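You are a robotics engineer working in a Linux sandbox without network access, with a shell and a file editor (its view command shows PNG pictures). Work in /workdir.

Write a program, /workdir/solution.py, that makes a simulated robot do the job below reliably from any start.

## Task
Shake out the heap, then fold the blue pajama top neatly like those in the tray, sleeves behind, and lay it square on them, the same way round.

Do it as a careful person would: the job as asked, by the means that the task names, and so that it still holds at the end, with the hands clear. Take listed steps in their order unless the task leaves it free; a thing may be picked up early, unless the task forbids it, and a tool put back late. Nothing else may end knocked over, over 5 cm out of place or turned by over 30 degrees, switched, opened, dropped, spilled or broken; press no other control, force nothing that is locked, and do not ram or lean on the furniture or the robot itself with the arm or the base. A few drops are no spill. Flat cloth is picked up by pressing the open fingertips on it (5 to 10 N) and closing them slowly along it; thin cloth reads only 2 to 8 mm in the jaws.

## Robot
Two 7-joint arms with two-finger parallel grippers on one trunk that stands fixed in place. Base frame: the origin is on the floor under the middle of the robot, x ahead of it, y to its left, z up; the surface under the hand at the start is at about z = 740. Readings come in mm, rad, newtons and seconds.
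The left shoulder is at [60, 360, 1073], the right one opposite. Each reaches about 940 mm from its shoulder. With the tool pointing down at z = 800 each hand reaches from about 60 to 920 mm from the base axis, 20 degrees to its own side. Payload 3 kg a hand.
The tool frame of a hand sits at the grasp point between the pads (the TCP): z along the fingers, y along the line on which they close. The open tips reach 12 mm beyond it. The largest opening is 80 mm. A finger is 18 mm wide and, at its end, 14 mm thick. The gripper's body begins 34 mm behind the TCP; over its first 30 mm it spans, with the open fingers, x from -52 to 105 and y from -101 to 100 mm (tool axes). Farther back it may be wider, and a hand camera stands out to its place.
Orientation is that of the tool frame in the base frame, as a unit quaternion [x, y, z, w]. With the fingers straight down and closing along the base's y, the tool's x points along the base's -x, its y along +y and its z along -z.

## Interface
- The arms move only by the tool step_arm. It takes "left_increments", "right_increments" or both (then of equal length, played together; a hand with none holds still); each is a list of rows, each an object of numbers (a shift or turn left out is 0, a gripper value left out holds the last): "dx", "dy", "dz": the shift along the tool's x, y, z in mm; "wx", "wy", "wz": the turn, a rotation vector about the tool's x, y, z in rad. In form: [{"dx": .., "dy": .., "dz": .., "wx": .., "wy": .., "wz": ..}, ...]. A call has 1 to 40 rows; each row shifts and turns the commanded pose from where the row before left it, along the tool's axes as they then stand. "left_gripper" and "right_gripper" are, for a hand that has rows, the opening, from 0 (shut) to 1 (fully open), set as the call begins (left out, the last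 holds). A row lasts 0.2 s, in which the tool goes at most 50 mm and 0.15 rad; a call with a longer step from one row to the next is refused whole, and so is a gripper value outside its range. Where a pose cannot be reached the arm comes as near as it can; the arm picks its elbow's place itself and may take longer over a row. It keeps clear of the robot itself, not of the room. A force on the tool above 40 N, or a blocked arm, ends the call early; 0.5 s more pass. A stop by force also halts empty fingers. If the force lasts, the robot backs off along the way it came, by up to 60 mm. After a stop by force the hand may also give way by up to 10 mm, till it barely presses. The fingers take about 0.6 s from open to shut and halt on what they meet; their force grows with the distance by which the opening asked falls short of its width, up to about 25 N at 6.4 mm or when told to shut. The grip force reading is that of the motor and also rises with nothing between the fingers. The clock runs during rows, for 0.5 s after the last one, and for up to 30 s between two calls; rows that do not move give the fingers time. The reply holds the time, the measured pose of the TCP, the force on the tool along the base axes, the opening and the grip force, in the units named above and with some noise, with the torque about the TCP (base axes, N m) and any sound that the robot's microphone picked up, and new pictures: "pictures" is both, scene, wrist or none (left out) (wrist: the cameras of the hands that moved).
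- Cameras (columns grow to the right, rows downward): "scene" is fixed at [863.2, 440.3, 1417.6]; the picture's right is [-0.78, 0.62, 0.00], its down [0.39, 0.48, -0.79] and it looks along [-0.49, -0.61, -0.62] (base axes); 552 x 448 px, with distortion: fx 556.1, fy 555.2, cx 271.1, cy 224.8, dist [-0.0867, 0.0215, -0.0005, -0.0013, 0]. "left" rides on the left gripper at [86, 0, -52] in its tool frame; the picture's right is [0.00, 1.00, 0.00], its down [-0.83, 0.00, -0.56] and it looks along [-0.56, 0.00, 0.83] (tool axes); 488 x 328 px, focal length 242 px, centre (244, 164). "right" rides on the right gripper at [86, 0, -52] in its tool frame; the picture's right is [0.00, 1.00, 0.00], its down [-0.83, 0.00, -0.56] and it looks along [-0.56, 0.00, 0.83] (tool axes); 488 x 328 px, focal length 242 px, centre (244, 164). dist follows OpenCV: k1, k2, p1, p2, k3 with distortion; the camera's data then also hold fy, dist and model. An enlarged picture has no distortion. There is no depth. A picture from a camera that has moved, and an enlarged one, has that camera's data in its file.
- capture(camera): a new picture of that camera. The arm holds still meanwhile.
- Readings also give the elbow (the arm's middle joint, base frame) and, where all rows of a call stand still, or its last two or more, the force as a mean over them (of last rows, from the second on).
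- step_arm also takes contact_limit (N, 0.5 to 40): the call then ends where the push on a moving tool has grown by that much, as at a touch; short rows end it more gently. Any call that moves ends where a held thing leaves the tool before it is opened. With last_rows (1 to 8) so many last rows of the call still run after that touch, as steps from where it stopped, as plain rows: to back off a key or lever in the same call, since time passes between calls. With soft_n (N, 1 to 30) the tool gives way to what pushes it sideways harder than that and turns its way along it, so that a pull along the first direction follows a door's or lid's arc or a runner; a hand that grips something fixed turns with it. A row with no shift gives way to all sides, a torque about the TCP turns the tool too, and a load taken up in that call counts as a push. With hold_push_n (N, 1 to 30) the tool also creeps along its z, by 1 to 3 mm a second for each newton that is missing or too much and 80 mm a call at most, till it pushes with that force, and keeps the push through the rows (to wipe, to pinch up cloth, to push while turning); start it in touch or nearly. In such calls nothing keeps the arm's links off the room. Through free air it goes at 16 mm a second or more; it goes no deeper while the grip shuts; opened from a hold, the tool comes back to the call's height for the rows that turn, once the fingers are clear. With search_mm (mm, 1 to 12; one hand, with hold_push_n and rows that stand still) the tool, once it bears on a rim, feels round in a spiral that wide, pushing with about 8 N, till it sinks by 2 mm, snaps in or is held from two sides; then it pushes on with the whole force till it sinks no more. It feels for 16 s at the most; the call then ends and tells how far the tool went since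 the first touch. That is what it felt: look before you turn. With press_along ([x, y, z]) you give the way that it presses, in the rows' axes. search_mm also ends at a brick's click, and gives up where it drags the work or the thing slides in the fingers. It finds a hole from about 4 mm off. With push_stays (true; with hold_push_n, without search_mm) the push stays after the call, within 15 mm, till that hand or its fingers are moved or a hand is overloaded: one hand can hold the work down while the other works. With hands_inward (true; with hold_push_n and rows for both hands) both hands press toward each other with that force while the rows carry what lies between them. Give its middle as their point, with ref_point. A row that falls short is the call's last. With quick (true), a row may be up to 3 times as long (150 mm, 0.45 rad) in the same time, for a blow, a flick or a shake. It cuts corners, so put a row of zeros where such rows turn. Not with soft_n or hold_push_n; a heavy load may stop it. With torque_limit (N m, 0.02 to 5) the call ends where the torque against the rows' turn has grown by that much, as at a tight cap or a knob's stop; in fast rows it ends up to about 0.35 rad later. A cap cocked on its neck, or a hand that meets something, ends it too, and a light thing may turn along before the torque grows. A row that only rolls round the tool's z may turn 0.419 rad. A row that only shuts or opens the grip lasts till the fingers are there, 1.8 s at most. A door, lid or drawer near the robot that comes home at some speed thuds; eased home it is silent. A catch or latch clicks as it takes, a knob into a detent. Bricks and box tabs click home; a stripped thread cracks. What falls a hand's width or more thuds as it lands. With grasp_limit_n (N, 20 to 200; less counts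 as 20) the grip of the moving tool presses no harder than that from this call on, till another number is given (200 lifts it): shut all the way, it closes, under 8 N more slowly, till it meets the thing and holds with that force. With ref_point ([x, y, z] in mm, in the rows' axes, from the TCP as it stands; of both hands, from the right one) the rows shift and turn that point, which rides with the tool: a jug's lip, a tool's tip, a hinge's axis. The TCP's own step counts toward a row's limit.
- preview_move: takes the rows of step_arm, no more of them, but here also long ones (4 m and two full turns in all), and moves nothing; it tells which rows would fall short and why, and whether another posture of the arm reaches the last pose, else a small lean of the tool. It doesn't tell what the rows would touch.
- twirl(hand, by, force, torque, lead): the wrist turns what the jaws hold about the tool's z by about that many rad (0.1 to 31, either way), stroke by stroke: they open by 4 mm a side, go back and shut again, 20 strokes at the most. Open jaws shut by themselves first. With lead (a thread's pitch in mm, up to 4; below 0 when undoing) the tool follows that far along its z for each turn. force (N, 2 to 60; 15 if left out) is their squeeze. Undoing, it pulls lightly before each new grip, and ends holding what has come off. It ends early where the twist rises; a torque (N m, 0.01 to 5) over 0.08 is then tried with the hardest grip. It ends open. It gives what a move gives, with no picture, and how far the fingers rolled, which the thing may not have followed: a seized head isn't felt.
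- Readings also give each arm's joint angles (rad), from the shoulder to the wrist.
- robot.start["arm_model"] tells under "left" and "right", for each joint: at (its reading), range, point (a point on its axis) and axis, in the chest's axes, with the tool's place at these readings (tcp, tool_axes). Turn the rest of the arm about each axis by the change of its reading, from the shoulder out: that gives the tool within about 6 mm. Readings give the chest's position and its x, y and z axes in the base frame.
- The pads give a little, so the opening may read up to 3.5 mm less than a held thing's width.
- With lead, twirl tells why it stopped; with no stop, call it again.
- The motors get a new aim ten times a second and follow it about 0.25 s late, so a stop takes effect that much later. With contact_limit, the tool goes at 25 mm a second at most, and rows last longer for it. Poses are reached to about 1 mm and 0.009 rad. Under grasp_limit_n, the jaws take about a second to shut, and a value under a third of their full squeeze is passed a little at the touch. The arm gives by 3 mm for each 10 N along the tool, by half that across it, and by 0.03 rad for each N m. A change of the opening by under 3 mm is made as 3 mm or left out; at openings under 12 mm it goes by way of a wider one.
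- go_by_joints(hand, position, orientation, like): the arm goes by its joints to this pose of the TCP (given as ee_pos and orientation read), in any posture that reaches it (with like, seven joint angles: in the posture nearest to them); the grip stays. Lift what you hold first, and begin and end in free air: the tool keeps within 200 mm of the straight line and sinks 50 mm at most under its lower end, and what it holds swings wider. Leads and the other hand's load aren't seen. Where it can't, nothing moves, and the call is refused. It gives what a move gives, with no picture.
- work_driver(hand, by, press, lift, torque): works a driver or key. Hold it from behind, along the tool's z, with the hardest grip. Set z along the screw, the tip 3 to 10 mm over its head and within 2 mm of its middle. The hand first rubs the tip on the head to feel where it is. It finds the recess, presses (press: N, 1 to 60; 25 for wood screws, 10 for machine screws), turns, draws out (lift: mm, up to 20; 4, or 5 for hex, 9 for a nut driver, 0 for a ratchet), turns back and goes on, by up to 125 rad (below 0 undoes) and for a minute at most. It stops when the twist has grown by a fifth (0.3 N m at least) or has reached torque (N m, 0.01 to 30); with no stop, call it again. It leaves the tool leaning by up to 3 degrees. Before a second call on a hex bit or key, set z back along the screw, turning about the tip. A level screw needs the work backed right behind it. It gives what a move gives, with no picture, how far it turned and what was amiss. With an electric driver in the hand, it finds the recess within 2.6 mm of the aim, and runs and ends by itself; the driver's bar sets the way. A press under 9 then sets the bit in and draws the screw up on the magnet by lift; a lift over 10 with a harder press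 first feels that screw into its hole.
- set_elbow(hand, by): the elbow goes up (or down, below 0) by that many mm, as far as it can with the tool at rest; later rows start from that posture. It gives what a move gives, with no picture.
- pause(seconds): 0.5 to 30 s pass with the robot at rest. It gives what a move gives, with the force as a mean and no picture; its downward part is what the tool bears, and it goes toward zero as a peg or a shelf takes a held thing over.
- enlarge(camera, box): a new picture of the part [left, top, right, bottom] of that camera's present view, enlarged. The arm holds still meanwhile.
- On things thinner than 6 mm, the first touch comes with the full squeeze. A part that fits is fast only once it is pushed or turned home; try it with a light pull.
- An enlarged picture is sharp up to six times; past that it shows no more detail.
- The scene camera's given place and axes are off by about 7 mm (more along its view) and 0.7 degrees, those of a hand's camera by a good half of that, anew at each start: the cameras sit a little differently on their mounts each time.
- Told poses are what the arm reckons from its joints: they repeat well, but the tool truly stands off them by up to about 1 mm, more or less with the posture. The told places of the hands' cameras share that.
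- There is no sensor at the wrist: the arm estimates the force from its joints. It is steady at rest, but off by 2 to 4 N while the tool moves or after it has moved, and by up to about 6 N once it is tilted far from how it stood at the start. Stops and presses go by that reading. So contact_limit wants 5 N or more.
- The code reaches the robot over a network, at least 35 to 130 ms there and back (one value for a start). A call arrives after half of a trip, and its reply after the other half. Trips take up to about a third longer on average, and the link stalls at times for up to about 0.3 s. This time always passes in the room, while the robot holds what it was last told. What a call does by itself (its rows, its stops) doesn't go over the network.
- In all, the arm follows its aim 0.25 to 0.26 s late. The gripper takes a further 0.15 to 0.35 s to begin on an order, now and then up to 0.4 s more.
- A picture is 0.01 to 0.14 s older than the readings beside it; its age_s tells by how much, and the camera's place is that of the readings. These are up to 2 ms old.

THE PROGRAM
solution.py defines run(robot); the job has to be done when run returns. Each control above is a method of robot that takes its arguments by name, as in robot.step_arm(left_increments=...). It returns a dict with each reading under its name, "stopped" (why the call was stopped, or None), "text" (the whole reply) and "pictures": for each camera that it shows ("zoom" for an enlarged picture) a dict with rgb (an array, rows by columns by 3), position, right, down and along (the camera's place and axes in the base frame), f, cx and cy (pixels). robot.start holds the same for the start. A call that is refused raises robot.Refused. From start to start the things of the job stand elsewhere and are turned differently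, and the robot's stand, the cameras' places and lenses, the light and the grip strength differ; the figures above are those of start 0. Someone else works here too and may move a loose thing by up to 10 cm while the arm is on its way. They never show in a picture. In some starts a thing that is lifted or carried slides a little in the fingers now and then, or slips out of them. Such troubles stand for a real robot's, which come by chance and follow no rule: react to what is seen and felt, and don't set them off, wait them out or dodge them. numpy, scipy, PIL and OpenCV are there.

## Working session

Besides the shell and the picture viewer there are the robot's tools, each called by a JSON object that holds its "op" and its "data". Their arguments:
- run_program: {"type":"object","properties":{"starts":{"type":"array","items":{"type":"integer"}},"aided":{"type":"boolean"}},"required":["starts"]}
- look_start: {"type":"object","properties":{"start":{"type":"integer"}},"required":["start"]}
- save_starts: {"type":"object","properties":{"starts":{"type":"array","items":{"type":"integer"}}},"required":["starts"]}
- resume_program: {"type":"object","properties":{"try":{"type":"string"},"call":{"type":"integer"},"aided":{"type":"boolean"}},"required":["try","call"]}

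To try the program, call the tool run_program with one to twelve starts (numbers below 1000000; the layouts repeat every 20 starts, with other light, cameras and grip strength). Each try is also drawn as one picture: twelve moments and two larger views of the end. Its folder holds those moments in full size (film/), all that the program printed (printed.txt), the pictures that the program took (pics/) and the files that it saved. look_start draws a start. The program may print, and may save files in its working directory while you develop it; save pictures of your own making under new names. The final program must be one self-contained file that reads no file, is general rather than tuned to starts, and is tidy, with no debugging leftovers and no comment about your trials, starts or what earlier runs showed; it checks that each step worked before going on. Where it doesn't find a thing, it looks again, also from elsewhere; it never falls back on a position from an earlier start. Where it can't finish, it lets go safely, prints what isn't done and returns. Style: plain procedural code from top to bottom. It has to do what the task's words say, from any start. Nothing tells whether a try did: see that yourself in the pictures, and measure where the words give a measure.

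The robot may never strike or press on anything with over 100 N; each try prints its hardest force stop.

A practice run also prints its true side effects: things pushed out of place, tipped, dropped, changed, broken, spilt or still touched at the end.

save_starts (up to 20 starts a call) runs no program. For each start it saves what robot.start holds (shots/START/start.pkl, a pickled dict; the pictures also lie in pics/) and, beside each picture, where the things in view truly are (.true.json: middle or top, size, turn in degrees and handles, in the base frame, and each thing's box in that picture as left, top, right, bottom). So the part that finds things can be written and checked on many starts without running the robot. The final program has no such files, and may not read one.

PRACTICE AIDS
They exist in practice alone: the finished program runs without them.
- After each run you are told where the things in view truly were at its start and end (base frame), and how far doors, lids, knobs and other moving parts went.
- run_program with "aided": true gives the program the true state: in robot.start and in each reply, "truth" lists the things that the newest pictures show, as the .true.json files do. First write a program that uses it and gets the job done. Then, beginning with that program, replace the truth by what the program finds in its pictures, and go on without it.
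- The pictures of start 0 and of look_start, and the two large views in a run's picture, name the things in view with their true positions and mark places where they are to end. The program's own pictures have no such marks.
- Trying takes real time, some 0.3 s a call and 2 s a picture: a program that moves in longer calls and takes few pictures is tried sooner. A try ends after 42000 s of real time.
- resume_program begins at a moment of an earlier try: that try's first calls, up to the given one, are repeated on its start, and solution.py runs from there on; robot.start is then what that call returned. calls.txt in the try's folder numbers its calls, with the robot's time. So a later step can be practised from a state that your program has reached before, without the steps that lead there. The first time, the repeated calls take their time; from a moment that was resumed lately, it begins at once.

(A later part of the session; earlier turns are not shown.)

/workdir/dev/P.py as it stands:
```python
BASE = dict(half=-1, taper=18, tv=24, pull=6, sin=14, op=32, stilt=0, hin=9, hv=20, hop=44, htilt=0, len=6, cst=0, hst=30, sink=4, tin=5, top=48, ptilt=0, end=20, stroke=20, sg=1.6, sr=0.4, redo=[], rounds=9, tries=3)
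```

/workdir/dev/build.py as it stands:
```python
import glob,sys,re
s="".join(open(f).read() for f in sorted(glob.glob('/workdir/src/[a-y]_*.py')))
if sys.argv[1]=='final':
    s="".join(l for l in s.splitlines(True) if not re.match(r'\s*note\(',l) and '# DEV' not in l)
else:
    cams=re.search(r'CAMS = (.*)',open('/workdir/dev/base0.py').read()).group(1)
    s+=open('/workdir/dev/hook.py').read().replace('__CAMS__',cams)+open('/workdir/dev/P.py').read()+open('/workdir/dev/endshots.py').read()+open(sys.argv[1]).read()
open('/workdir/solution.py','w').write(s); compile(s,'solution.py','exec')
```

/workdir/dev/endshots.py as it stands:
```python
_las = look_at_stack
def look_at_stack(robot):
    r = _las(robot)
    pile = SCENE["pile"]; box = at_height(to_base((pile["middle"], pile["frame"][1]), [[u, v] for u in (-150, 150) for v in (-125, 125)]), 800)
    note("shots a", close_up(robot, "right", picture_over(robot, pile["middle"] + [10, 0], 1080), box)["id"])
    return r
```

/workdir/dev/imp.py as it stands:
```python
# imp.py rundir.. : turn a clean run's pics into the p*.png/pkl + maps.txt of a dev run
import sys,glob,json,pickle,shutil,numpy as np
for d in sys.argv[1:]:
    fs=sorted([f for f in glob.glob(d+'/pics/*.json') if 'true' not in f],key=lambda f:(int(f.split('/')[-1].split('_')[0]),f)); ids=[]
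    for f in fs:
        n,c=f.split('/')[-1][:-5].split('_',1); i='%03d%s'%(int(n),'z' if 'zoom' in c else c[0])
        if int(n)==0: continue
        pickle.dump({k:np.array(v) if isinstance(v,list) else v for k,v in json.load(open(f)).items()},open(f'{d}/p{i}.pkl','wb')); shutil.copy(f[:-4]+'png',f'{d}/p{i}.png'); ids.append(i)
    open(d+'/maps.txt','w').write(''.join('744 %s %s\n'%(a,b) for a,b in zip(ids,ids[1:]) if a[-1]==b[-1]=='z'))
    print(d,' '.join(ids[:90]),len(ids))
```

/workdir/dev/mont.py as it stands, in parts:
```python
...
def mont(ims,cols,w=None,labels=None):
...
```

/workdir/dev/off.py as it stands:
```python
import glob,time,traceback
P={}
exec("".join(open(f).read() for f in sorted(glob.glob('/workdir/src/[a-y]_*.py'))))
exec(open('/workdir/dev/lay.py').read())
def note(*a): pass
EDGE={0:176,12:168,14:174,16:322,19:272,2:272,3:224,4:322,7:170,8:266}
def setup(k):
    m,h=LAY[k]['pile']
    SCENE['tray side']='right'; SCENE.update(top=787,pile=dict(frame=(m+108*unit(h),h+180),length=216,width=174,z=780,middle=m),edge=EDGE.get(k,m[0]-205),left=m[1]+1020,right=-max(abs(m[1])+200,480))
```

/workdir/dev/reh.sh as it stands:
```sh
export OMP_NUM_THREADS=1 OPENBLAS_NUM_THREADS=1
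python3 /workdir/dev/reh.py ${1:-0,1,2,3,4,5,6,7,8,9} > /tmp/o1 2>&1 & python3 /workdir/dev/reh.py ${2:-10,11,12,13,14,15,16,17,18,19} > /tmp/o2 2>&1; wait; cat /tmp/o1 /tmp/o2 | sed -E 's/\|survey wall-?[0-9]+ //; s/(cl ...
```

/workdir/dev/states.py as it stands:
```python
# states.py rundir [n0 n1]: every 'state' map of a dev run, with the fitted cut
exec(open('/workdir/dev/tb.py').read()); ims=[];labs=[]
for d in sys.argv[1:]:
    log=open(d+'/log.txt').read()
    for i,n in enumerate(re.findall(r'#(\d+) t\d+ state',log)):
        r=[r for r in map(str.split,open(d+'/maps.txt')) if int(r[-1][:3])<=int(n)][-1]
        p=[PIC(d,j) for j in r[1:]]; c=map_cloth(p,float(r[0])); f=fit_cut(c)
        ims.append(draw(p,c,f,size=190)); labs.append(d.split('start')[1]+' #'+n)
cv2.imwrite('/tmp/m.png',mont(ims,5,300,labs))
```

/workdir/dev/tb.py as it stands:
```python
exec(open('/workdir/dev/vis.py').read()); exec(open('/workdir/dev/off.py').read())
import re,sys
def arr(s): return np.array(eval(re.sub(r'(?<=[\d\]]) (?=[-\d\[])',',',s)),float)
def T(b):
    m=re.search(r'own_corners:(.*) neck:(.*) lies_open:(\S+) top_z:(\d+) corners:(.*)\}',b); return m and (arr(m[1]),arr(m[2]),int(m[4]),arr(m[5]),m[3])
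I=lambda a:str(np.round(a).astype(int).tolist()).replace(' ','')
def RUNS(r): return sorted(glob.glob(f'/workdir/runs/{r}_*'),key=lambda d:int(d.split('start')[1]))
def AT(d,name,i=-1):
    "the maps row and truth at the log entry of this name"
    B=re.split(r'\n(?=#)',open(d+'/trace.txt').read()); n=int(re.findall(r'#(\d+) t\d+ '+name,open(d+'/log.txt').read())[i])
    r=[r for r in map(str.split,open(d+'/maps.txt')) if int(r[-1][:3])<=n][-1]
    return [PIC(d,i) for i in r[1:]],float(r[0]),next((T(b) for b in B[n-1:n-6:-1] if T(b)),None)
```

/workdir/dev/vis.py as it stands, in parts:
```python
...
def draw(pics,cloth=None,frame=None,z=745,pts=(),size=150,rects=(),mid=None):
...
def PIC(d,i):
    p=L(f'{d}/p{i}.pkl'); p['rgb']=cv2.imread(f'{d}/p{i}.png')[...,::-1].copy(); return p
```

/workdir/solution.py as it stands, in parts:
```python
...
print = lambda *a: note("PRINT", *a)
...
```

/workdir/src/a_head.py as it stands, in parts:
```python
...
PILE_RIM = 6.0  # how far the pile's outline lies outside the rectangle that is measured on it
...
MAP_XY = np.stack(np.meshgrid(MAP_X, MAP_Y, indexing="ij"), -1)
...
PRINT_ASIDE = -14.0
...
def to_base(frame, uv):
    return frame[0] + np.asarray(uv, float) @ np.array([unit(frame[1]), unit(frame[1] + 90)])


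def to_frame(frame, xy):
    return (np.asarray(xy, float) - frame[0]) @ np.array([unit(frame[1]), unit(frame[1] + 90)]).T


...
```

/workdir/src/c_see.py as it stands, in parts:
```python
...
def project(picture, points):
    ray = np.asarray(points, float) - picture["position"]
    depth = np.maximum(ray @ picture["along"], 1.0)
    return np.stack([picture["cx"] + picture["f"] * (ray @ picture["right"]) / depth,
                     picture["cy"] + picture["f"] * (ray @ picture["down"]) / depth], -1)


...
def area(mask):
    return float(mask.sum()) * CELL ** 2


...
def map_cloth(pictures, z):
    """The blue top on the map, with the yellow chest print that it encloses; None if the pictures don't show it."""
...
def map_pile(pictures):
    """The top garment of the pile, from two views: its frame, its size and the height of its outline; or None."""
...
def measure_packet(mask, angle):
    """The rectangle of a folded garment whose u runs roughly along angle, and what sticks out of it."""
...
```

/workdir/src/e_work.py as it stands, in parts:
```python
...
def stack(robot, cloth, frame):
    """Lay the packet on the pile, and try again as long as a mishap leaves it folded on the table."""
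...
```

```bash
cd /workdir && python3 dev/states.py runs/025_start206 runs/025_start208; cat dev/pk.py | cut -c1-250; python3 dev/pk.py 025
```

```text
# packets on the table
exec(open('/workdir/dev/tb.py').read())
ims=[];labs=[]
for d in sum(map(RUNS,sys.argv[1:]),[]):
    log=open(d+'/log.txt').read()
    if ' packet ' not in log: continue
    m=re.findall(r'#(\d+) t\d+ packet \{frame:\[(\[.*?\]) (\S+)\].*length:(\d+) width:(\d+)',log)[-1]; f=(arr(m[1]),float(m[2]))
    p,z,t=AT(d,'packet',-1); p=p[0]
    XY=to_base(f,np.stack(np.meshgrid(np.arange(-10,240.,1.15),np.arange(-105,105.,1.15),indexing='ij'),-1)); q=project(p,np.dstack([XY,np.full(XY.shape[:2],758)])).astype(np.float32)
    im=cv2.remap(p['rgb'],q[...,0],q[...,1],cv2.INTER_LINEAR)[...,::-1]; ims.append(np.clip(im*(200/np.median(im[80:180,60:130,0])),0,255).astype(np.uint8).copy())
    B=re.split(r'\n(?=#)',open(d+'/trace.txt').read()); i=max(i for i in range(int(m[0])) if 'hold_push' in B[i])
    labs.append(d.split('start')[1]+' '+m[2]+' '+'/'.join(re.findall(r'gap (\S+)',B[i+1])))
cv2.imwrite('/tmp/k.png',mont(ims,6,None,labs))
```

View /tmp/k.png

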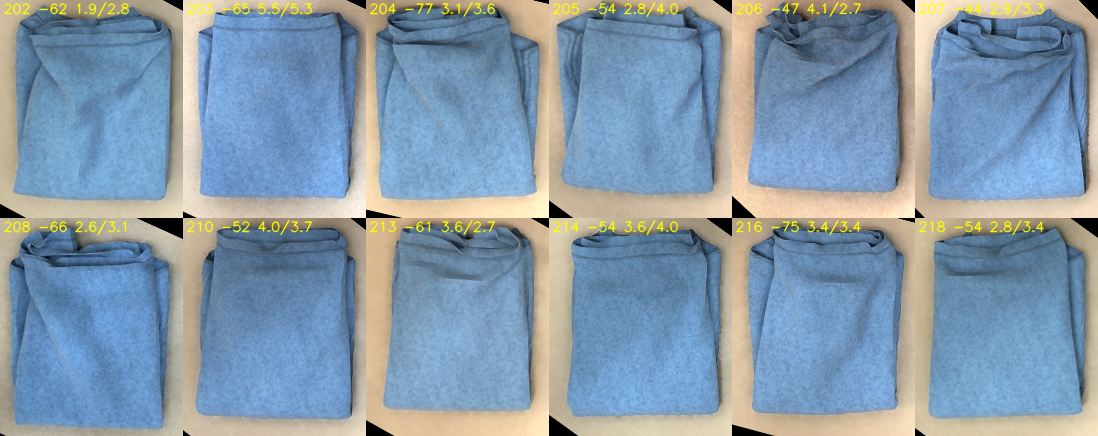

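```bash
cd /workdir && python3 dev/build.py final && wc solution.py && (python3 -m pyflakes solution.py 2>&1 | head) ; grep -n "note\|traceback\|open(" solution.py; awk 'length>130' solution.py | wc -l; python3 - <<'E'
import ast,re
s=open('/workdir/solution.py').read(); t=ast.parse(s)
names=[n.name for n in t.body if isinstance(n,ast.FunctionDef)]+[x.id for n in t.body if isinstance(n,ast.Assign) for x in ast.walk(n.targets[0]) if isinstance(x,ast.Name)]
print([n for n in names if len(re.findall(r'\b%s\b'%n,s))<2])
for f in t.body:
    if isinstance(f,ast.FunctionDef):
        st={x.id for x in ast.walk(f) if isinstance(x,ast.Name) and isinstance(x.ctx,ast.Store)}|{a.arg for a in f.args.args}; ld={x.id for x in ast.walk(f) if isinstance(x,ast.Name) and isinstance(x.ctx,ast.Load)}
        if st-ld-{'_'}: print(f.name,st-ld)
print([m.start() for m in re.finditer(r'\n{4,}',s)], repr(s[-80:]))
E
timeout 560 bash dev/reh.sh | cut -c1-260
```

```text
 1113  6883 53772 solution.py
python3.13: No module named pyflakes
2
['run']
[25313, 30593] '    near = let_go_safely(robot)\n    print(f"The job is not done: {lacking}.")\n\n\n'
0 [360. 256.] -48  
1 [492. 400.] -72  |f1 4.2@0,3  |f-2 3.2@6,24  |stack 3.3@0,24  wall2 elb110
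2 [420. 280.] -57  |f-2 3.1@0,10  sw-39 
3 [372. 244.] -54  |f-2 3.0@0,11  
4 [528. 340.] -75  |f2 2.9@0,28 clear-5 q482 |stack 3.1@0,24 clear2
5 [432. 280.] -60  |heap clear3 |spread tray10 |f-2 3.1@0,10  
6 [432. 280.] -60  |heap clear3 |f-2 3.1@0,10  
7 [360. 244.] -54  |stack 5.1@13,5  joint5
8 [408. 256.] -54  |f-2 3.1@0,10  
9 [360. 244.] -51   
10 [408. 268.] -54  |f-2 3.1@0,10  
11 [372. 292.] -51  |heap clear3 
12 [360. 244.] -54  |stack 2.4@0,7 clear3 
13 [372. 244.] -54  |spread clear3 |f-2 3.0@0,11  
14 [360. 232.] -54  |heap clear3 |f-2 3.1@0,11   
15 [528. 352.] -75  |heap clear3 |f2 2.9@0,28 clear-6 |stack 3.2@0,24  
16 [528. 340.] -75  |f2 2.9@0,28 clear-10 q482 |stack 3.2@0,24 
17 [480. 364.] -69  |f-2 3.1@6,28  wall2
18 [384. 292.] -54  
19 [480. 424.] -69  elb113 |f-1 3.1@0,4 q481 |f-2 4.2@0,28  |stack 3.2@0,24  elb111 |end wall5 elb109
```

```bash
cd /workdir && python3 - <<'E'
s=open('dev/build.py').read()
s=s.replace("and '# DEV' not in l)\n","and '# DEV' not in l)\n    s=re.sub(r'\\n{4,}','\\n\\n\\n',s).rstrip('\\n')+'\\n'\n")
open('dev/build.py','w').write(s)
E
python3 dev/build.py final && awk 'length>128{print FILENAME": "FNR": "length}' solution.py && cp solution.py dev/solution_026.py && cp -r src dev/src_026 && tail -3 solution.py
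```

```text
solution.py: 174: 136
solution.py: 225: 129
solution.py: 672: 133
solution.py: 999: 130
            lacking = str(mishap)
            near = let_go_safely(robot)
    print(f"The job is not done: {lacking}.")
```

{"op": "run_program", "data": {"starts": [3000,3001,3004,3007,3008,3009,3011,3012,3015,3016,3017,3019]}}

```text
start 3000: the program ran to its end; ended at 275 s after 164 calls; force stops 0; side effects: none; picture: runs/026_start3000/film.png
truly, at the start (base frame, mm): blue pajama top middle [562.0, 17.0, 772.0], its own corners (two of the hem, then the upper outer ends) [[484.0, 33.0, 741.0], [557.0, 22.0, 741.0], [585.0, -91.0, 741.0], [528.0, 106.0, 741.0]], the middle of its top edge [638.0, -26.0, 745.0], 20% lying open; folded red pajama top middle [398.0, -373.0, 776.0], turned -61.0 degrees; folded yellow pajama top middle [401.0, -384.0, 755.0], turned -63.0 degrees; valet tray middle [400.0, -378.0, 747.0], turned -62.0 degrees
truly, at the end (base frame, mm): blue pajama top middle [391.0, -380.0, 799.0], its own corners (two of the hem, then the upper outer ends) [[452.0, -286.0, 791.0], [484.0, -372.0, 792.0], [437.0, -413.0, 798.0], [392.0, -355.0, 803.0]], the middle of its top edge [495.0, -325.0, 788.0], 28% lying open; folded red pajama top middle [399.0, -373.0, 776.0], turned -61.0 degrees
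The top is folded and lies on the pile.

start 3001: the program ran to its end; ended at 275 s after 183 calls; force stops 0; side effects: none; picture: runs/026_start3001/film.png
truly, at the start (base frame, mm): blue pajama top middle [662.0, 170.0, 772.0], its own corners (two of the hem, then the upper outer ends) [[583.0, 176.0, 741.0], [656.0, 174.0, 741.0], [698.0, 65.0, 741.0], [619.0, 254.0, 741.0]], the middle of its top edge [742.0, 135.0, 745.0], 20% lying open; folded red pajama top middle [434.0, -211.0, 776.0], turned -86.0 degrees; folded yellow pajama top middle [436.0, -217.0, 755.0], turned -89.0 degrees; valet tray middle [433.0, -216.0, 747.0], turned -88.0 degrees
truly, at the end (base frame, mm): blue pajama top middle [431.0, -211.0, 801.0], its own corners (two of the hem, then the upper outer ends) [[534.0, -182.0, 791.0], [518.0, -249.0, 795.0], [419.0, -251.0, 802.0], [442.0, -185.0, 797.0]], the middle of its top edge [540.0, -193.0, 795.0], 26% lying open; folded red pajama top middle [434.0, -211.0, 776.0], turned -86.0 degrees; folded yellow pajama top middle [436.0, -217.0, 755.0], turned -89.0 degrees
The top is folded and lies on the pile.

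start 3004: the program ran to its end; ended at 297 s after 185 calls; force stops 0; side effects: none; picture: runs/026_start3004/film.png
truly, at the start (base frame, mm): blue pajama top middle [694.0, 4.0, 772.0], its own corners (two of the hem, then the upper outer ends) [[616.0, -8.0, 741.0], [687.0, 7.0, 741.0], [753.0, -89.0, 741.0], [632.0, 76.0, 741.0]], the middle of its top edge [780.0, -10.0, 745.0], 20% lying open; folded red pajama top middle [532.0, -364.0, 776.0], turned -107.0 degrees; folded yellow pajama top middle [527.0, -371.0, 755.0], turned -110.0 degrees; valet tray middle [529.0, -368.0, 747.0], turned -108.0 degrees
truly, at the end (base frame, mm): blue pajama top middle [510.0, -358.0, 800.0], its own corners (two of the hem, then the upper outer ends) [[585.0, -364.0, 790.0], [543.0, -441.0, 791.0], [509.0, -394.0, 808.0], [540.0, -326.0, 804.0]], the middle of its top edge [631.0, -410.0, 788.0], 29% lying open; folded red pajama top middle [532.0, -363.0, 776.0], turned -107.0 degrees; folded yellow pajama top middle [527.0, -371.0, 755.0], turned -110.0 degrees; valet tray middle [529.0, -368.0, 747.0], turned -108.0 degrees
The top is folded and lies on the pile.

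start 3007: the program ran to its end; ended at 266 s after 171 calls; force stops 0; side effects: none; picture: runs/026_start3007/film.png
truly, at the start (base frame, mm): blue pajama top middle [651.0, -122.0, 772.0], its own corners (two of the hem, then the upper outer ends) [[577.0, -94.0, 741.0], [647.0, -116.0, 741.0], [657.0, -232.0, 741.0], [632.0, -29.0, 741.0]], the middle of its top edge [719.0, -176.0, 745.0], 20% lying open; folded red pajama top middle [382.0, -351.0, 776.0], turned -106.0 degrees; folded yellow pajama top middle [378.0, -358.0, 755.0], turned -109.0 degrees; valet tray middle [380.0, -355.0, 747.0], turned -107.0 degrees
truly, at the end (base frame, mm): blue pajama top middle [369.0, -348.0, 800.0], its own corners (two of the hem, then the upper outer ends) [[472.0, -338.0, 793.0], [429.0, -392.0, 800.0], [376.0, -407.0, 796.0], [406.0, -327.0, 804.0]], the middle of its top edge [480.0, -383.0, 788.0], 28% lying open; folded red pajama top middle [382.0, -350.0, 776.0], turned -106.0 degrees
The top is folded and lies on the pile.

start 3008: the program ran to its end; ended at 761 s after 566 calls; force stops 0; side effects: none; picture: runs/026_start3008/film.png
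truly, at the start (base frame, mm): blue pajama top middle [704.0, -213.0, 772.0], its own corners (two of the hem, then the upper outer ends) [[625.0, -205.0, 741.0], [698.0, -209.0, 741.0], [738.0, -318.0, 741.0], [662.0, -129.0, 741.0]], the middle of its top edge [784.0, -249.0, 745.0], 21% lying open; folded red pajama top middle [476.0, -488.0, 776.0], turned -92.0 degrees; folded yellow pajama top middle [475.0, -499.0, 755.0], turned -94.0 degrees; valet tray middle [475.0, -493.0, 747.0], turned -93.0 degrees
truly, at the end (base frame, mm): blue pajama top middle [472.0, -488.0, 801.0], its own corners (two of the hem, then the upper outer ends) [[551.0, -411.0, 788.0], [537.0, -585.0, 787.0], [485.0, -498.0, 792.0], [514.0, -453.0, 801.0]], the middle of its top edge [578.0, -485.0, 788.0], 28% lying open
The top is folded and lies on the pile.

start 3009: the program ran to its end; ended at 292 s after 187 calls; force stops 0; side effects: none; picture: runs/026_start3009/film.png
truly, at the start (base frame, mm): blue pajama top middle [664.0, 26.0, 772.0], its own corners (two of the hem, then the upper outer ends) [[590.0, -2.0, 741.0], [657.0, 27.0, 741.0], [740.0, -54.0, 741.0], [589.0, 83.0, 741.0]], the middle of its top edge [751.0, 28.0, 745.0], 21% lying open; folded red pajama top middle [445.0, -349.0, 776.0], turned -105.0 degrees; folded yellow pajama top middle [441.0, -358.0, 755.0], turned -108.0 degrees; valet tray middle [442.0, -354.0, 747.0], turned -106.0 degrees
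truly, at the end (base frame, mm): blue pajama top middle [421.0, -343.0, 800.0], its own corners (two of the hem, then the upper outer ends) [[512.0, -337.0, 791.0], [487.0, -420.0, 791.0], [413.0, -378.0, 800.0], [440.0, -322.0, 808.0]], the middle of its top edge [541.0, -375.0, 788.0], 28% lying open; folded red pajama top middle [445.0, -349.0, 776.0], turned -105.0 degrees; folded yellow pajama top middle [441.0, -358.0, 755.0], turned -108.0 degrees
The top is folded and lies on the pile.

start 3011: the program ran to its end; ended at 245 s after 162 calls; force stops 0; side effects: none; picture: runs/026_start3011/film.png
truly, at the start (base frame, mm): blue pajama top middle [679.0, 74.0, 772.0], its own corners (two of the hem, then the upper outer ends) [[600.0, 87.0, 741.0], [673.0, 79.0, 741.0], [707.0, -32.0, 741.0], [641.0, 161.0, 741.0]], the middle of its top edge [756.0, 34.0, 745.0], 21% lying open; folded red pajama top middle [437.0, -301.0, 776.0], turned -91.0 degrees; folded yellow pajama top middle [435.0, -311.0, 755.0], turned -93.0 degrees; valet tray middle [435.0, -306.0, 747.0], turned -92.0 degrees
truly, at the end (base frame, mm): blue pajama top middle [424.0, -307.0, 800.0], its own corners (two of the hem, then the upper outer ends) [[513.0, -273.0, 793.0], [495.0, -347.0, 793.0], [453.0, -366.0, 800.0], [442.0, -274.0, 801.0]], the middle of its top edge [544.0, -303.0, 788.0], 27% lying open; folded red pajama top middle [437.0, -301.0, 776.0], turned -91.0 degrees; folded yellow pajama top middle [435.0, -311.0, 755.0], turned -93.0 degrees; valet tray middle [435.0, -306.0, 747.0], turned -92.0 degrees
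The top is folded and lies on the pile.

start 3012: the program ran to its end; ended at 251 s after 164 calls; force stops 0; side effects: none; picture: runs/026_start3012/film.png
truly, at the start (base frame, mm): blue pajama top middle [630.0, 3.0, 772.0], its own corners (two of the hem, then the upper outer ends) [[556.0, 32.0, 741.0], [625.0, 9.0, 741.0], [633.0, -107.0, 741.0], [612.0, 96.0, 741.0]], the middle of its top edge [696.0, -53.0, 745.0], 21% lying open; folded red pajama top middle [376.0, -413.0, 776.0], turned -65.0 degrees; valet tray middle [377.0, -418.0, 747.0], turned -66.0 degrees
truly, at the end (base frame, mm): blue pajama top middle [359.0, -417.0, 799.0], its own corners (two of the hem, then the upper outer ends) [[410.0, -309.0, 791.0], [453.0, -408.0, 801.0], [386.0, -452.0, 796.0], [350.0, -374.0, 799.0]], the middle of its top edge [463.0, -373.0, 788.0], 28% lying open
The top is folded and lies on the pile.

start 3015: the program ran to its end; ended at 240 s after 165 calls; force stops 0; side effects: none; picture: runs/026_start3015/film.png
truly, at the start (base frame, mm): blue pajama top middle [686.0, 125.0, 772.0], its own corners (two of the hem, then the upper outer ends) [[608.0, 116.0, 741.0], [679.0, 128.0, 741.0], [741.0, 30.0, 741.0], [627.0, 199.0, 741.0]], the middle of its top edge [772.0, 107.0, 745.0], 21% lying open; folded red pajama top middle [511.0, -288.0, 776.0], turned -112.0 degrees; valet tray middle [508.0, -293.0, 747.0], turned -113.0 degrees
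truly, at the end (base frame, mm): blue pajama top middle [500.0, -289.0, 801.0], its own corners (two of the hem, then the upper outer ends) [[583.0, -302.0, 794.0], [543.0, -355.0, 793.0], [524.0, -360.0, 804.0], [520.0, -291.0, 803.0]], the middle of its top edge [610.0, -332.0, 788.0], 28% lying open; folded red pajama top middle [511.0, -288.0, 776.0], turned -112.0 degrees; folded yellow pajama top middle [505.0, -291.0, 755.0], turned -115.0 degrees; valet tray middle [508.0, -292.0, 747.0], turned -113.0 degrees
The top is folded and lies on the pile.

start 3016: the program ran to its end; ended at 260 s after 172 calls; force stops 0; side effects: none; picture: runs/026_start3016/film.png
truly, at the start (base frame, mm): blue pajama top middle [710.0, 20.0, 772.0], its own corners (two of the hem, then the upper outer ends) [[634.0, 44.0, 741.0], [705.0, 26.0, 741.0], [721.0, -89.0, 741.0], [686.0, 112.0, 741.0]], the middle of its top edge [781.0, -31.0, 745.0], 21% lying open; folded red pajama top middle [547.0, -437.0, 776.0], turned -71.0 degrees; folded yellow pajama top middle [549.0, -442.0, 755.0], turned -74.0 degrees; valet tray middle [547.0, -442.0, 747.0], turned -73.0 degrees
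truly, at the end (base frame, mm): blue pajama top middle [538.0, -444.0, 799.0], its own corners (two of the hem, then the upper outer ends) [[621.0, -367.0, 796.0], [660.0, -447.0, 798.0], [560.0, -485.0, 797.0], [547.0, -407.0, 800.0]], the middle of its top edge [643.0, -417.0, 799.0], 27% lying open; folded red pajama top middle [547.0, -437.0, 776.0], turned -71.0 degrees
The top is folded and lies on the pile.

start 3017: the program ran to its end; ended at 250 s after 175 calls; force stops 0; side effects: none; picture: runs/026_start3017/film.png
truly, at the start (base frame, mm): blue pajama top middle [641.0, 15.0, 772.0], its own corners (two of the hem, then the upper outer ends) [[565.0, -7.0, 741.0], [634.0, 17.0, 741.0], [711.0, -71.0, 741.0], [570.0, 78.0, 741.0]], the middle of its top edge [728.0, 11.0, 745.0], 21% lying open; folded red pajama top middle [461.0, -247.0, 776.0], turned -91.0 degrees; folded yellow pajama top middle [459.0, -257.0, 755.0], turned -94.0 degrees; valet tray middle [459.0, -251.0, 747.0], turned -92.0 degrees
truly, at the end (base frame, mm): blue pajama top middle [450.0, -246.0, 799.0], its own corners (two of the hem, then the upper outer ends) [[551.0, -206.0, 793.0], [541.0, -288.0, 792.0], [451.0, -299.0, 795.0], [475.0, -216.0, 799.0]], the middle of its top edge [563.0, -241.0, 788.0], 27% lying open; folded red pajama top middle [461.0, -247.0, 776.0], turned -91.0 degrees; folded yellow pajama top middle [459.0, -257.0, 755.0], turned -94.0 degrees; valet tray middle [459.0, -251.0, 747.0], turned -92.0 degrees
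The top is folded and lies on the pile.

start 3019: the program ran to its end; ended at 302 s after 196 calls; force stops 0; side effects: none; picture: runs/026_start3019/film.png
truly, at the start (base frame, mm): blue pajama top middle [745.0, 177.0, 772.0], its own corners (two of the hem, then the upper outer ends) [[670.0, 205.0, 741.0], [740.0, 183.0, 741.0], [750.0, 67.0, 741.0], [726.0, 270.0, 741.0]], the middle of its top edge [812.0, 122.0, 745.0], 21% lying open; folded red pajama top middle [478.0, -188.0, 776.0], turned -86.0 degrees; folded yellow pajama top middle [480.0, -195.0, 755.0], turned -89.0 degrees; valet tray middle [477.0, -194.0, 747.0], turned -87.0 degrees
truly, at the end (base frame, mm): blue pajama top middle [466.0, -195.0, 801.0], its own corners (two of the hem, then the upper outer ends) [[549.0, -154.0, 791.0], [534.0, -229.0, 793.0], [483.0, -226.0, 813.0], [494.0, -170.0, 803.0]], the middle of its top edge [586.0, -191.0, 788.0], 26% lying open; folded red pajama top middle [478.0, -188.0, 776.0], turned -86.0 degrees; folded yellow pajama top middle [480.0, -195.0, 755.0], turned -89.0 degrees; valet tray middle [477.0, -193.0, 747.0], turned -87.0 degrees
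The top is folded and lies on the pile.
```

```bash
cd /workdir && python3 dev/fin.py 026; python3 dev/imp.py runs/026_*; tail -n 3 runs/026_*/printed.txt | cut -c1-200
```

```text
3000 237x184 box[240,195] excess 6 fill 0.95 turn 3 print 3288 edges[13,2,0,4]
3001 222x175 box[226,190] excess 9 fill 0.97 turn -2 print 3152 edges[4,0,-7,0]
3004 249x175 box[250,196] excess 11 fill 0.97 turn -1 print 3176 edges[0,-2,23,8]
3007 240x183 box[244,198] excess 8 fill 0.97 turn 1 print 3316 edges[4,6,9,3]
3008 236x194 box[241,209] excess 10 fill 0.92 turn 1 print 3128 edges[8,9,4,11]
3009 241x182 box[242,198] excess 10 fill 0.95 turn -0 print 3620 edges[-2,8,14,1]
3011 240x172 box[242,192] excess 10 fill 0.97 turn 1 print 3028 edges[4,-6,8,10]
3012 230x190 box[232,210] excess 10 fill 0.95 turn 2 print 3504 edges[-8,13,10,7]
3015 235x184 box[239,193] excess 5 fill 0.96 turn 1 print 3748 edges[3,1,5,3]
3016 220x186 box[221,196] excess 6 fill 0.95 turn 4 print 2852 edges[0,3,-1,8]
3017 232x174 box[235,185] excess 6 fill 0.96 turn -1 print 2940 edges[3,2,2,-10]
3019 243x168 box[247,181] excess 7 fill 0.95 turn 4 print 3512 edges[3,-8,10,-1]

runs/026_start3000 004r 007r 009r 026l 029l 030r 031z 032z 034l 035r 057l 058r 059z 060z 063l 064r 081l 082r 083z 084z 086l 087r 098l 099r 100z 101z 104l 105r 115l 116r 117z 118z 121l 122r 133l 134r 135z 136z 139r 141r 143l 144r 145z 146z 149l 150r 171r 173r 182r 184r 193r 195r 52
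runs/026_start3001 004r 008r 010r 027l 032l 033r 034z 035z 039l 040r 061l 062r 063z 064z 067l 068r 084l 085r 086z 087z 089l 091r 102l 103r 104z 105z 107l 108r 119l 120r 121z 122z 124l 125r 138l 139r 140z 141z 143r 145r 149l 151r 152z 153z 157l 158r 182r 184r 196r 198r 209r 211r 52
runs/026_start3004 004r 007r 009r 024l 026l 027r 028z 029z 032l 033r 053l 054r 055z 056z 059l 060r 076l 077r 078z 079z 081l 082r 094l 095r 096z 097z 101l 102r 112l 113r 114z 115z 118l 119r 133l 134r 135z 136z 138r 141r 143l 144r 145z 146z 149l 150r 170r 173r 181r 184r 192r 194r 203r 205r 214r 216r 56
runs/026_start3007 004r 007r 009r 031l 033l 034r 035z 036z 039l 040r 063l 064r 065z 066z 069l 070r 086l 087r 088z 089z 091l 092r 104l 105r 106z 107z 110l 111r 122l 123r 124z 125z 127l 128r 139l 140r 141z 142z 145r 147r 149l 150r 151z 152z 154l 155r 176r 178r 188r 190r 200r 202r 52
runs/026_start3008 005r 008r 010r 028l 033l 034r 036l 037r 038z 039z 041l 042r 070l 071r 072z 073z 078l 079r 105l 106r 107z 108z 112l 113r 125l 126r 127z 128z 132l 133r 144l 145r 146z 147z 151l 152r 176l 177r 178z 179z 183r 185r 190l 191r 192z 193z 196l 197r 223r 225r 235r 237r 247r 249r 259r 261r 269r 272r 279l 280r 282l 283r 285l 286r 288l 289r 291l 292r 295l 296r 298l 299r 301l 302r 306r 322l 323r 324z 326z 330r 347l 348r 349z 350z 352l 353r 377l 378r 379z 380z 142
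runs/026_start3009 004r 007r 009r 027l 030l 031r 032z 033z 035l 036r 058l 059r 060z 061z 064l 065r 083l 084r 085z 086z 088l 089r 101l 102r 103z 104z 107l 108r 118l 119r 120z 121z 123l 124r 135l 136r 137z 138z 141r 143r 145l 146r 147z 148z 150l 151r 173r 175r 184r 186r 195r 197r 206r 208r 217r 219r 56
runs/026_start3011 004r 008r 010r 029l 031l 032r 033z 034z 037l 038r 058l 059r 060z 061z 064l 065r 081l 082r 083z 084z 086l 087r 098l 099r 100z 101z 104l 105r 115l 116r 117z 118z 121l 122r 134l 135r 136z 137z 139r 141r 144l 145r 146z 147z 149l 150r 169r 172r 178r 181r 189r 192r 52
runs/026_start3012 004r 007r 009r 026l 028l 029r 030z 031z 034l 035r 055l 056r 057z 058z 061l 062r 078l 079r 080z 081z 083l 084r 095l 096r 097z 098z 100l 101r 111l 112r 113z 114z 117l 118r 129l 130r 131z 132z 134r 136r 139l 140r 141z 142z 144l 145r 167r 169r 178r 180r 190r 192r 52
runs/026_start3015 004r 008r 010r 027l 030l 031r 032z 033z 035l 036r 056l 057r 058z 059z 062l 063r 079l 080r 081z 082z 084l 085r 095l 096r 097z 098z 101l 102r 112l 113r 114z 115z 118l 119r 131l 132r 133z 134z 136r 138r 141l 142r 143z 144z 146l 147r 169r 171r 180r 182r 191r 193r 52
runs/026_start3016 004r 007r 009r 026l 028l 029r 030z 032z 034l 035r 058l 059r 060z 061z 064l 065r 082l 083r 084z 085z 087l 088r 100l 101r 102z 103z 106l 107r 118l 119r 120z 121z 124l 125r 140l 141r 142z 143z 145r 148r 150l 151r 152z 153z 155l 156r 178r 180r 189r 191r 201r 203r 52
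runs/026_start3017 004r 008r 010r 026l 031l 032r 033z 034z 036l 037r 057l 058r 059z 061z 063l 064r 081l 082r 083z 084z 086l 087r 098l 099r 100z 101z 104l 105r 115l 116r 117z 118z 120l 121r 135l 136r 137z 138z 140r 142r 144l 145r 146z 147z 151l 152r 176r 178r 188r 190r 200r 202r 52
runs/026_start3019 004r 008r 010r 030l 035l 036r 037z 038z 042l 043r 063l 064r 065z 066z 070l 071r 090l 091r 092z 093z 097l 098r 112l 113r 114z 115z 117l 118r 131l 132r 133z 134z 138l 139r 152l 153r 154z 155z 158r 160r 165l 166r 167z 168z 171l 172r 196r 198r 210r 212r 224r 226r 52
==> runs/026_start3000/printed.txt <==
The top is folded and lies on the pile.

==> runs/026_start3001/printed.txt <==
The top is folded and lies on the pile.

==> runs/026_start3004/printed.txt <==
The top is folded and lies on the pile.

==> runs/026_start3007/printed.txt <==
The top is folded and lies on the pile.

==> runs/026_start3008/printed.txt <==
The top is folded and lies on the pile.

==> runs/026_start3009/printed.txt <==
The top is folded and lies on the pile.

==> runs/026_start3011/printed.txt <==
The top is folded and lies on the pile.

==> runs/026_start3012/printed.txt <==
The top is folded and lies on the pile.

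==> runs/026_start3015/printed.txt <==
The top is folded and lies on the pile.

==> runs/026_start3016/printed.txt <==
The top is folded and lies on the pile.

==> runs/026_start3017/printed.txt <==
The top is folded and lies on the pile.

==> runs/026_start3019/printed.txt <==
The top is folded and lies on the pile.
```

View /workdir/dev/fin_026.png

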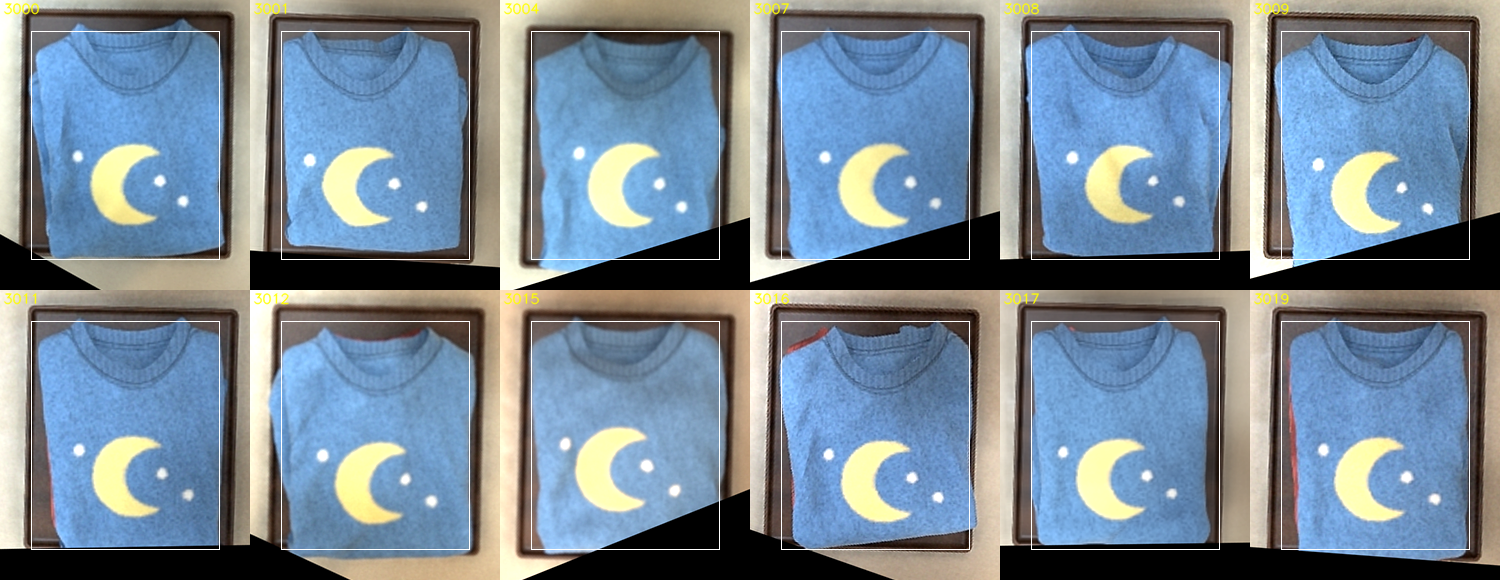

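View /workdir/runs/026_start3008/film.png

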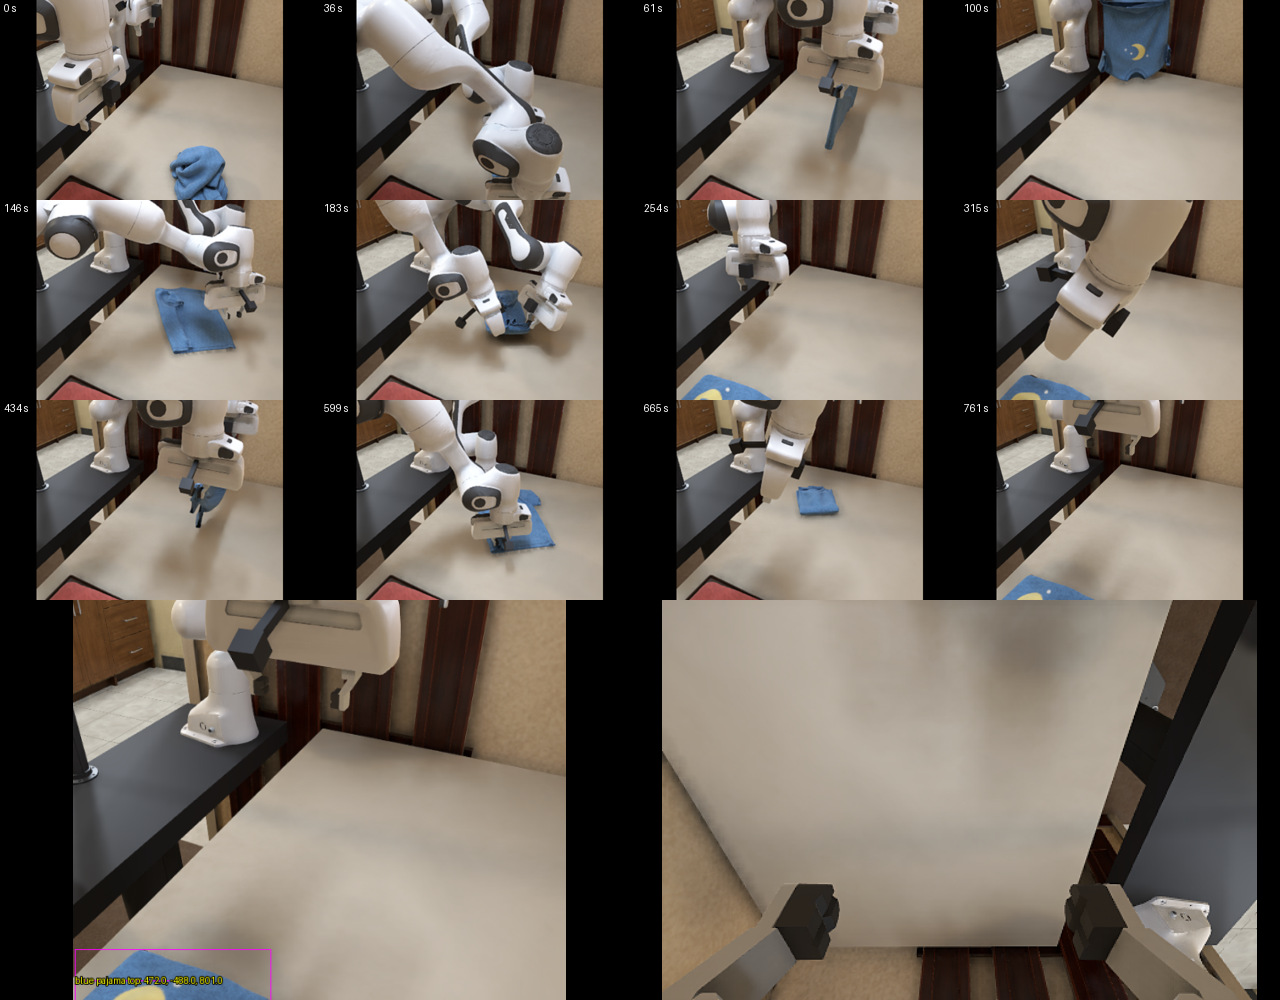

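```bash
cd /workdir && cat > dev/cl.py <<'E'
# cl.py run : replay the measurements of clean runs (after imp.py): pile, packet on the table, each look at the stack
exec(open('/workdir/dev/tb.py').read()); ims=[];labs=[]
show=sys.argv[2].split(',') if len(sys.argv)>2 else []
for d in RUNS(sys.argv[1]):
    k=int(d.split('start')[1]); ids=sorted([f.split('/p')[-1][:-4] for f in glob.glob(d+'/p[0-9]*.pkl')],key=lambda i:(int(i[:-1]),i)); s=''.join(i[-1] for i in ids); o='%d'%k
    for m in re.finditer(r'zz(rr)lr(zz)lr((?:rr)+)',s):
        pile=map_pile([PIC(d,i) for i in ids[m.start(1):m.end(1)]]); c=map_cloth([PIC(d,i) for i in ids[m.start(2):m.end(2)]],748); pk=measure_packet(c['mask'],-60)
        o+=' pile %.0fx%.0f z%.0f table %.0fx%.0f'%(pile['length'],pile['width'],pile['z'],pk['length'],pk['width'])
        f=(pile['middle'],pile['frame'][1]); size=np.array([pile['length'],pile['width']])
        for j in range(m.start(3),m.end(3),2):
            ps=[PIC(d,i) for i in ids[j:j+2]]; c=map_cloth(ps,pile['z']+15); pk=measure_packet(c['mask'],f[1]); uv=to_frame(f,c['border'])
            o+=' =%.0fx%.0f/%.0f p%.0f%s'%(pk['length'],pk['width'],pk['excess'],to_frame(pk['frame'],MAP_XY[c['print']].mean(0))[1]-PRINT_ASIDE,I(np.r_[-uv.min(0),uv.max(0)]-np.r_[size,size]/2-PILE_RIM))
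            if str(k) in show:
                p=ps[0]; XY=to_base(f,np.stack(np.meshgrid(np.arange(-145,155.),np.arange(-125,125.),indexing='ij'),-1)); q=project(p,np.dstack([XY,np.full(XY.shape[:2],800)])).astype(np.float32)
                im=cv2.remap(p['rgb'],q[...,0],q[...,1],cv2.INTER_CUBIC)[...,::-1]; im=np.clip(im*(200/np.median(im[80:220,60:180,0])),0,255).astype(np.uint8).copy(); cv2.rectangle(im,(125-94,145-114),(125+94,145+114),(255,255,255))
                ims.append(im); labs.append('%d %s'%(k,ids[j]))
    print(o)
if ims: cv2.imwrite('/tmp/m.png',mont(ims,5,None,labs))
E
python3 dev/cl.py 026 3008,3004,3009
```

```text
3000 pile 217x176 z779 table 209x176 =226x185/8 p-1[-1,8,5,1] =226x183/10 p-2[-12,7,12,-1] =237x184/6 p0[7,4,4,4]
3001 pile 215x173 z778 table 209x169 =224x175/11 p-10[-2,13,4,-4] =222x177/11 p-8[-14,12,13,-4] =222x175/9 p-7[5,0,-6,4]
3004 pile 217x176 z774 table 217x166 =236x180/12 p2[0,-1,9,11] =234x184/8 p4[-12,-4,24,12] =251x178/10 p2[9,3,17,6] =246x181/11 p2[-3,2,24,8] =251x178/11 p1[7,1,20,8]
3007 pile 218x175 z783 table 207x182 =234x183/9 p2[4,3,6,7] =233x186/7 p3[-6,4,13,7] =239x183/8 p3[3,6,10,4]
3008 pile 216x173 z781 table 209x173 =232x194/16 p-5[6,13,2,23] =230x194/16 p-2[-7,13,10,21] =240x190/16 p-2[7,13,8,17] =238x194/15 p-1[1,13,12,19] =241x192/15 p-3[5,13,10,19] pile 216x174 z782 table 213x162 =228x190/11 p-4[10,4,-4,20] =233x192/10 p-4[6,4,4,22] =234x194/9 p-6[10,6,2,14]
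3009 pile 215x174 z779 table 214x179 =225x181/12 p0[-12,12,11,4] =220x179/12 p-1[-28,12,27,5] =238x182/7 p-1[-4,7,17,4] =230x180/11 p-1[-18,8,26,6] =241x182/10 p-2[0,6,17,6]
3011 pile 214x174 z774 table 212x161 =237x176/8 p-2[4,0,8,4] =234x176/9 p-1[-4,2,14,2] =240x172/12 p-1[8,2,8,6]
3012 pile 214x174 z782 table 213x174 =224x186/9 p-4[-10,17,11,-2] =216x186/11 p-2[-26,17,16,3] =230x188/10 p0[-4,15,8,7]
3015 pile 218x174 z783 table 213x181 =227x182/5 p-10[3,2,-7,4] =230x183/4 p-11[-5,1,9,2] =234x184/4 p-11[6,2,2,3]
3016 pile 216x175 z774 table 228x187 =220x188/8 p0[-17,6,11,7] =218x188/6 p0[-24,5,18,10] =223x187/7 p-0[-1,4,1,8]
3017 pile 216x176 z773 table 211x174 =228x176/5 p-7[0,2,4,-6] =228x178/6 p1[-8,4,8,-6] =235x176/6 p0[4,0,4,-6]
3019 pile 214x173 z785 table 213x158 =233x163/6 p-2[2,-9,6,-2] =232x165/6 p-5[-8,-11,16,-1] =239x167/6 p-7[9,-8,6,-3]
```

View /tmp/m.png

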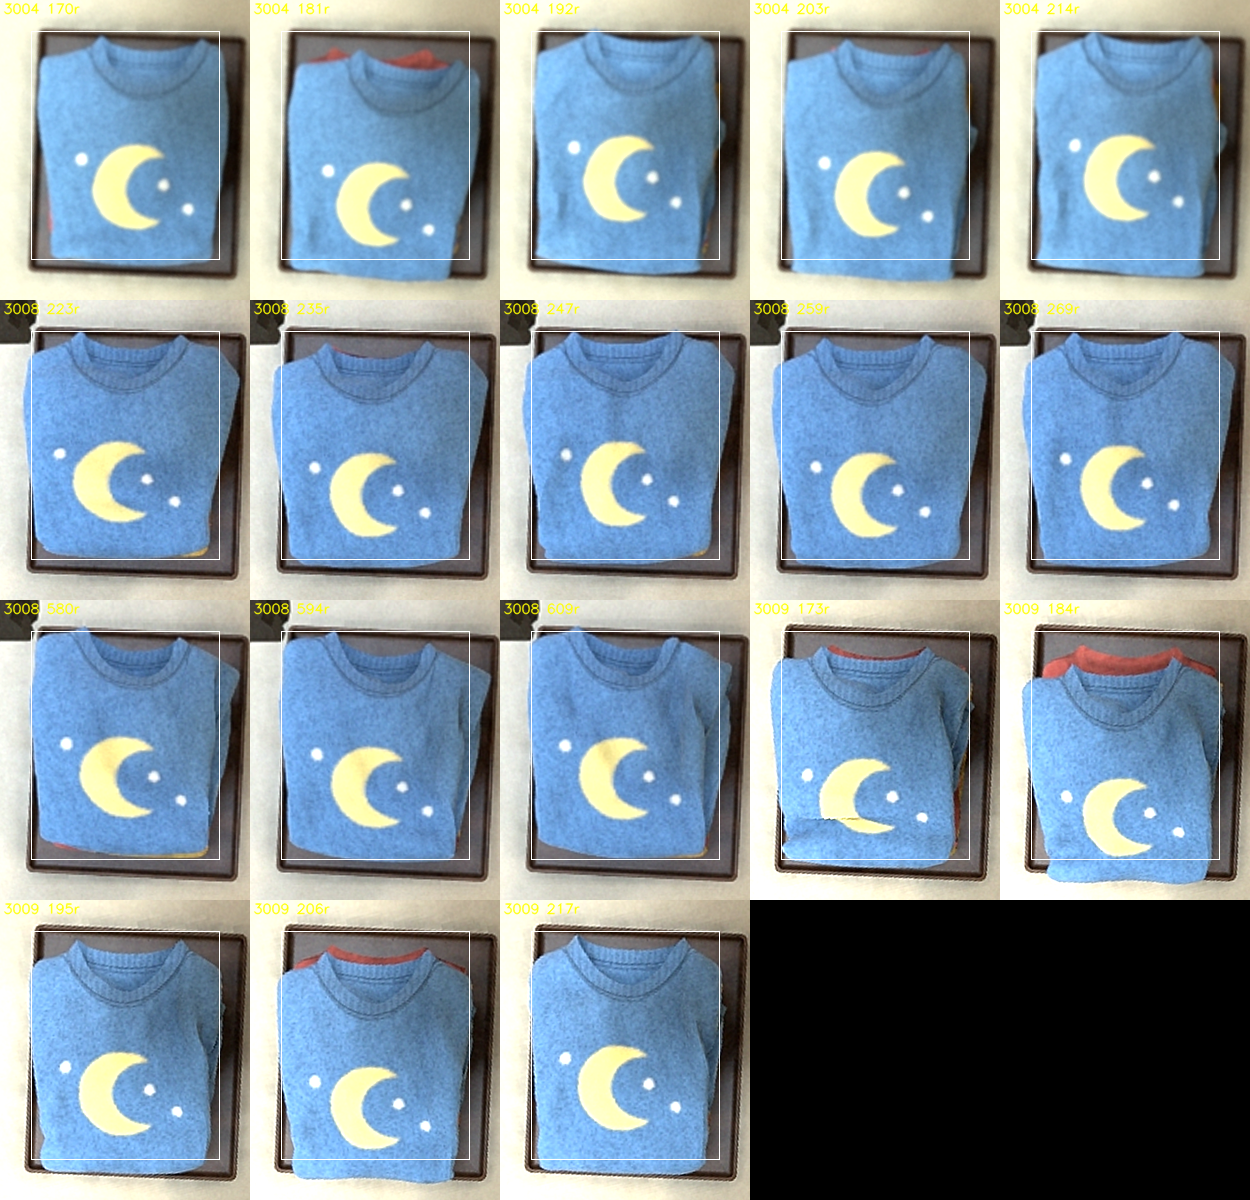

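```bash
cd /workdir && cat > /tmp/a.py <<'E'
exec(open('/workdir/dev/tb.py').read())
d='/workdir/runs/026_start3008'
ids=sorted([f.split('/p')[-1][:-4] for f in glob.glob(d+'/p[0-9]*.pkl')],key=lambda i:(int(i[:-1]),i)); print(' '.join(ids[72:]))
p=[PIC(d,'301l'),PIC(d,'302r')]; c=map_cloth(p,744); print(c['whole'],c['middle'],area(c['mask']))
ims=[q['rgb'][...,::-1] for q in p]+[draw(p,c)]; labs=['l','r','map']
for a,b in zip(ids,ids[1:]):
    if a[-1]==b[-1]=='z' and 300<int(a[:-1])<540:
        p=[PIC(d,a),PIC(d,b)]; c=map_cloth(p,744); ims.append(draw(p,c,size=170)); labs.append(a)
cv2.imwrite('/tmp/m.png',mont(ims,6,250,labs))
E
python3 /tmp/a.py
```

```text
301l 302r 306r 322l 323r 324z 326z 330r 347l 348r 349z 350z 352l 353r 377l 378r 379z 380z 383l 384r 408l 409r 410z 411z 415l 416r 437l 438r 440l 441r 442z 443z 448l 449r 472l 473r 474z 475z 478l 479r 489l 490r 491z 492z 496l 497r 506l 507r 508z 509z 513l 514r 535l 536r 537z 538z 543r 545r 549l 550r 551z 552z 555l 556r 580r 583r 594r 597r 609r 612r
False [ 481.71241954 -570.73457024] 42256.0
```

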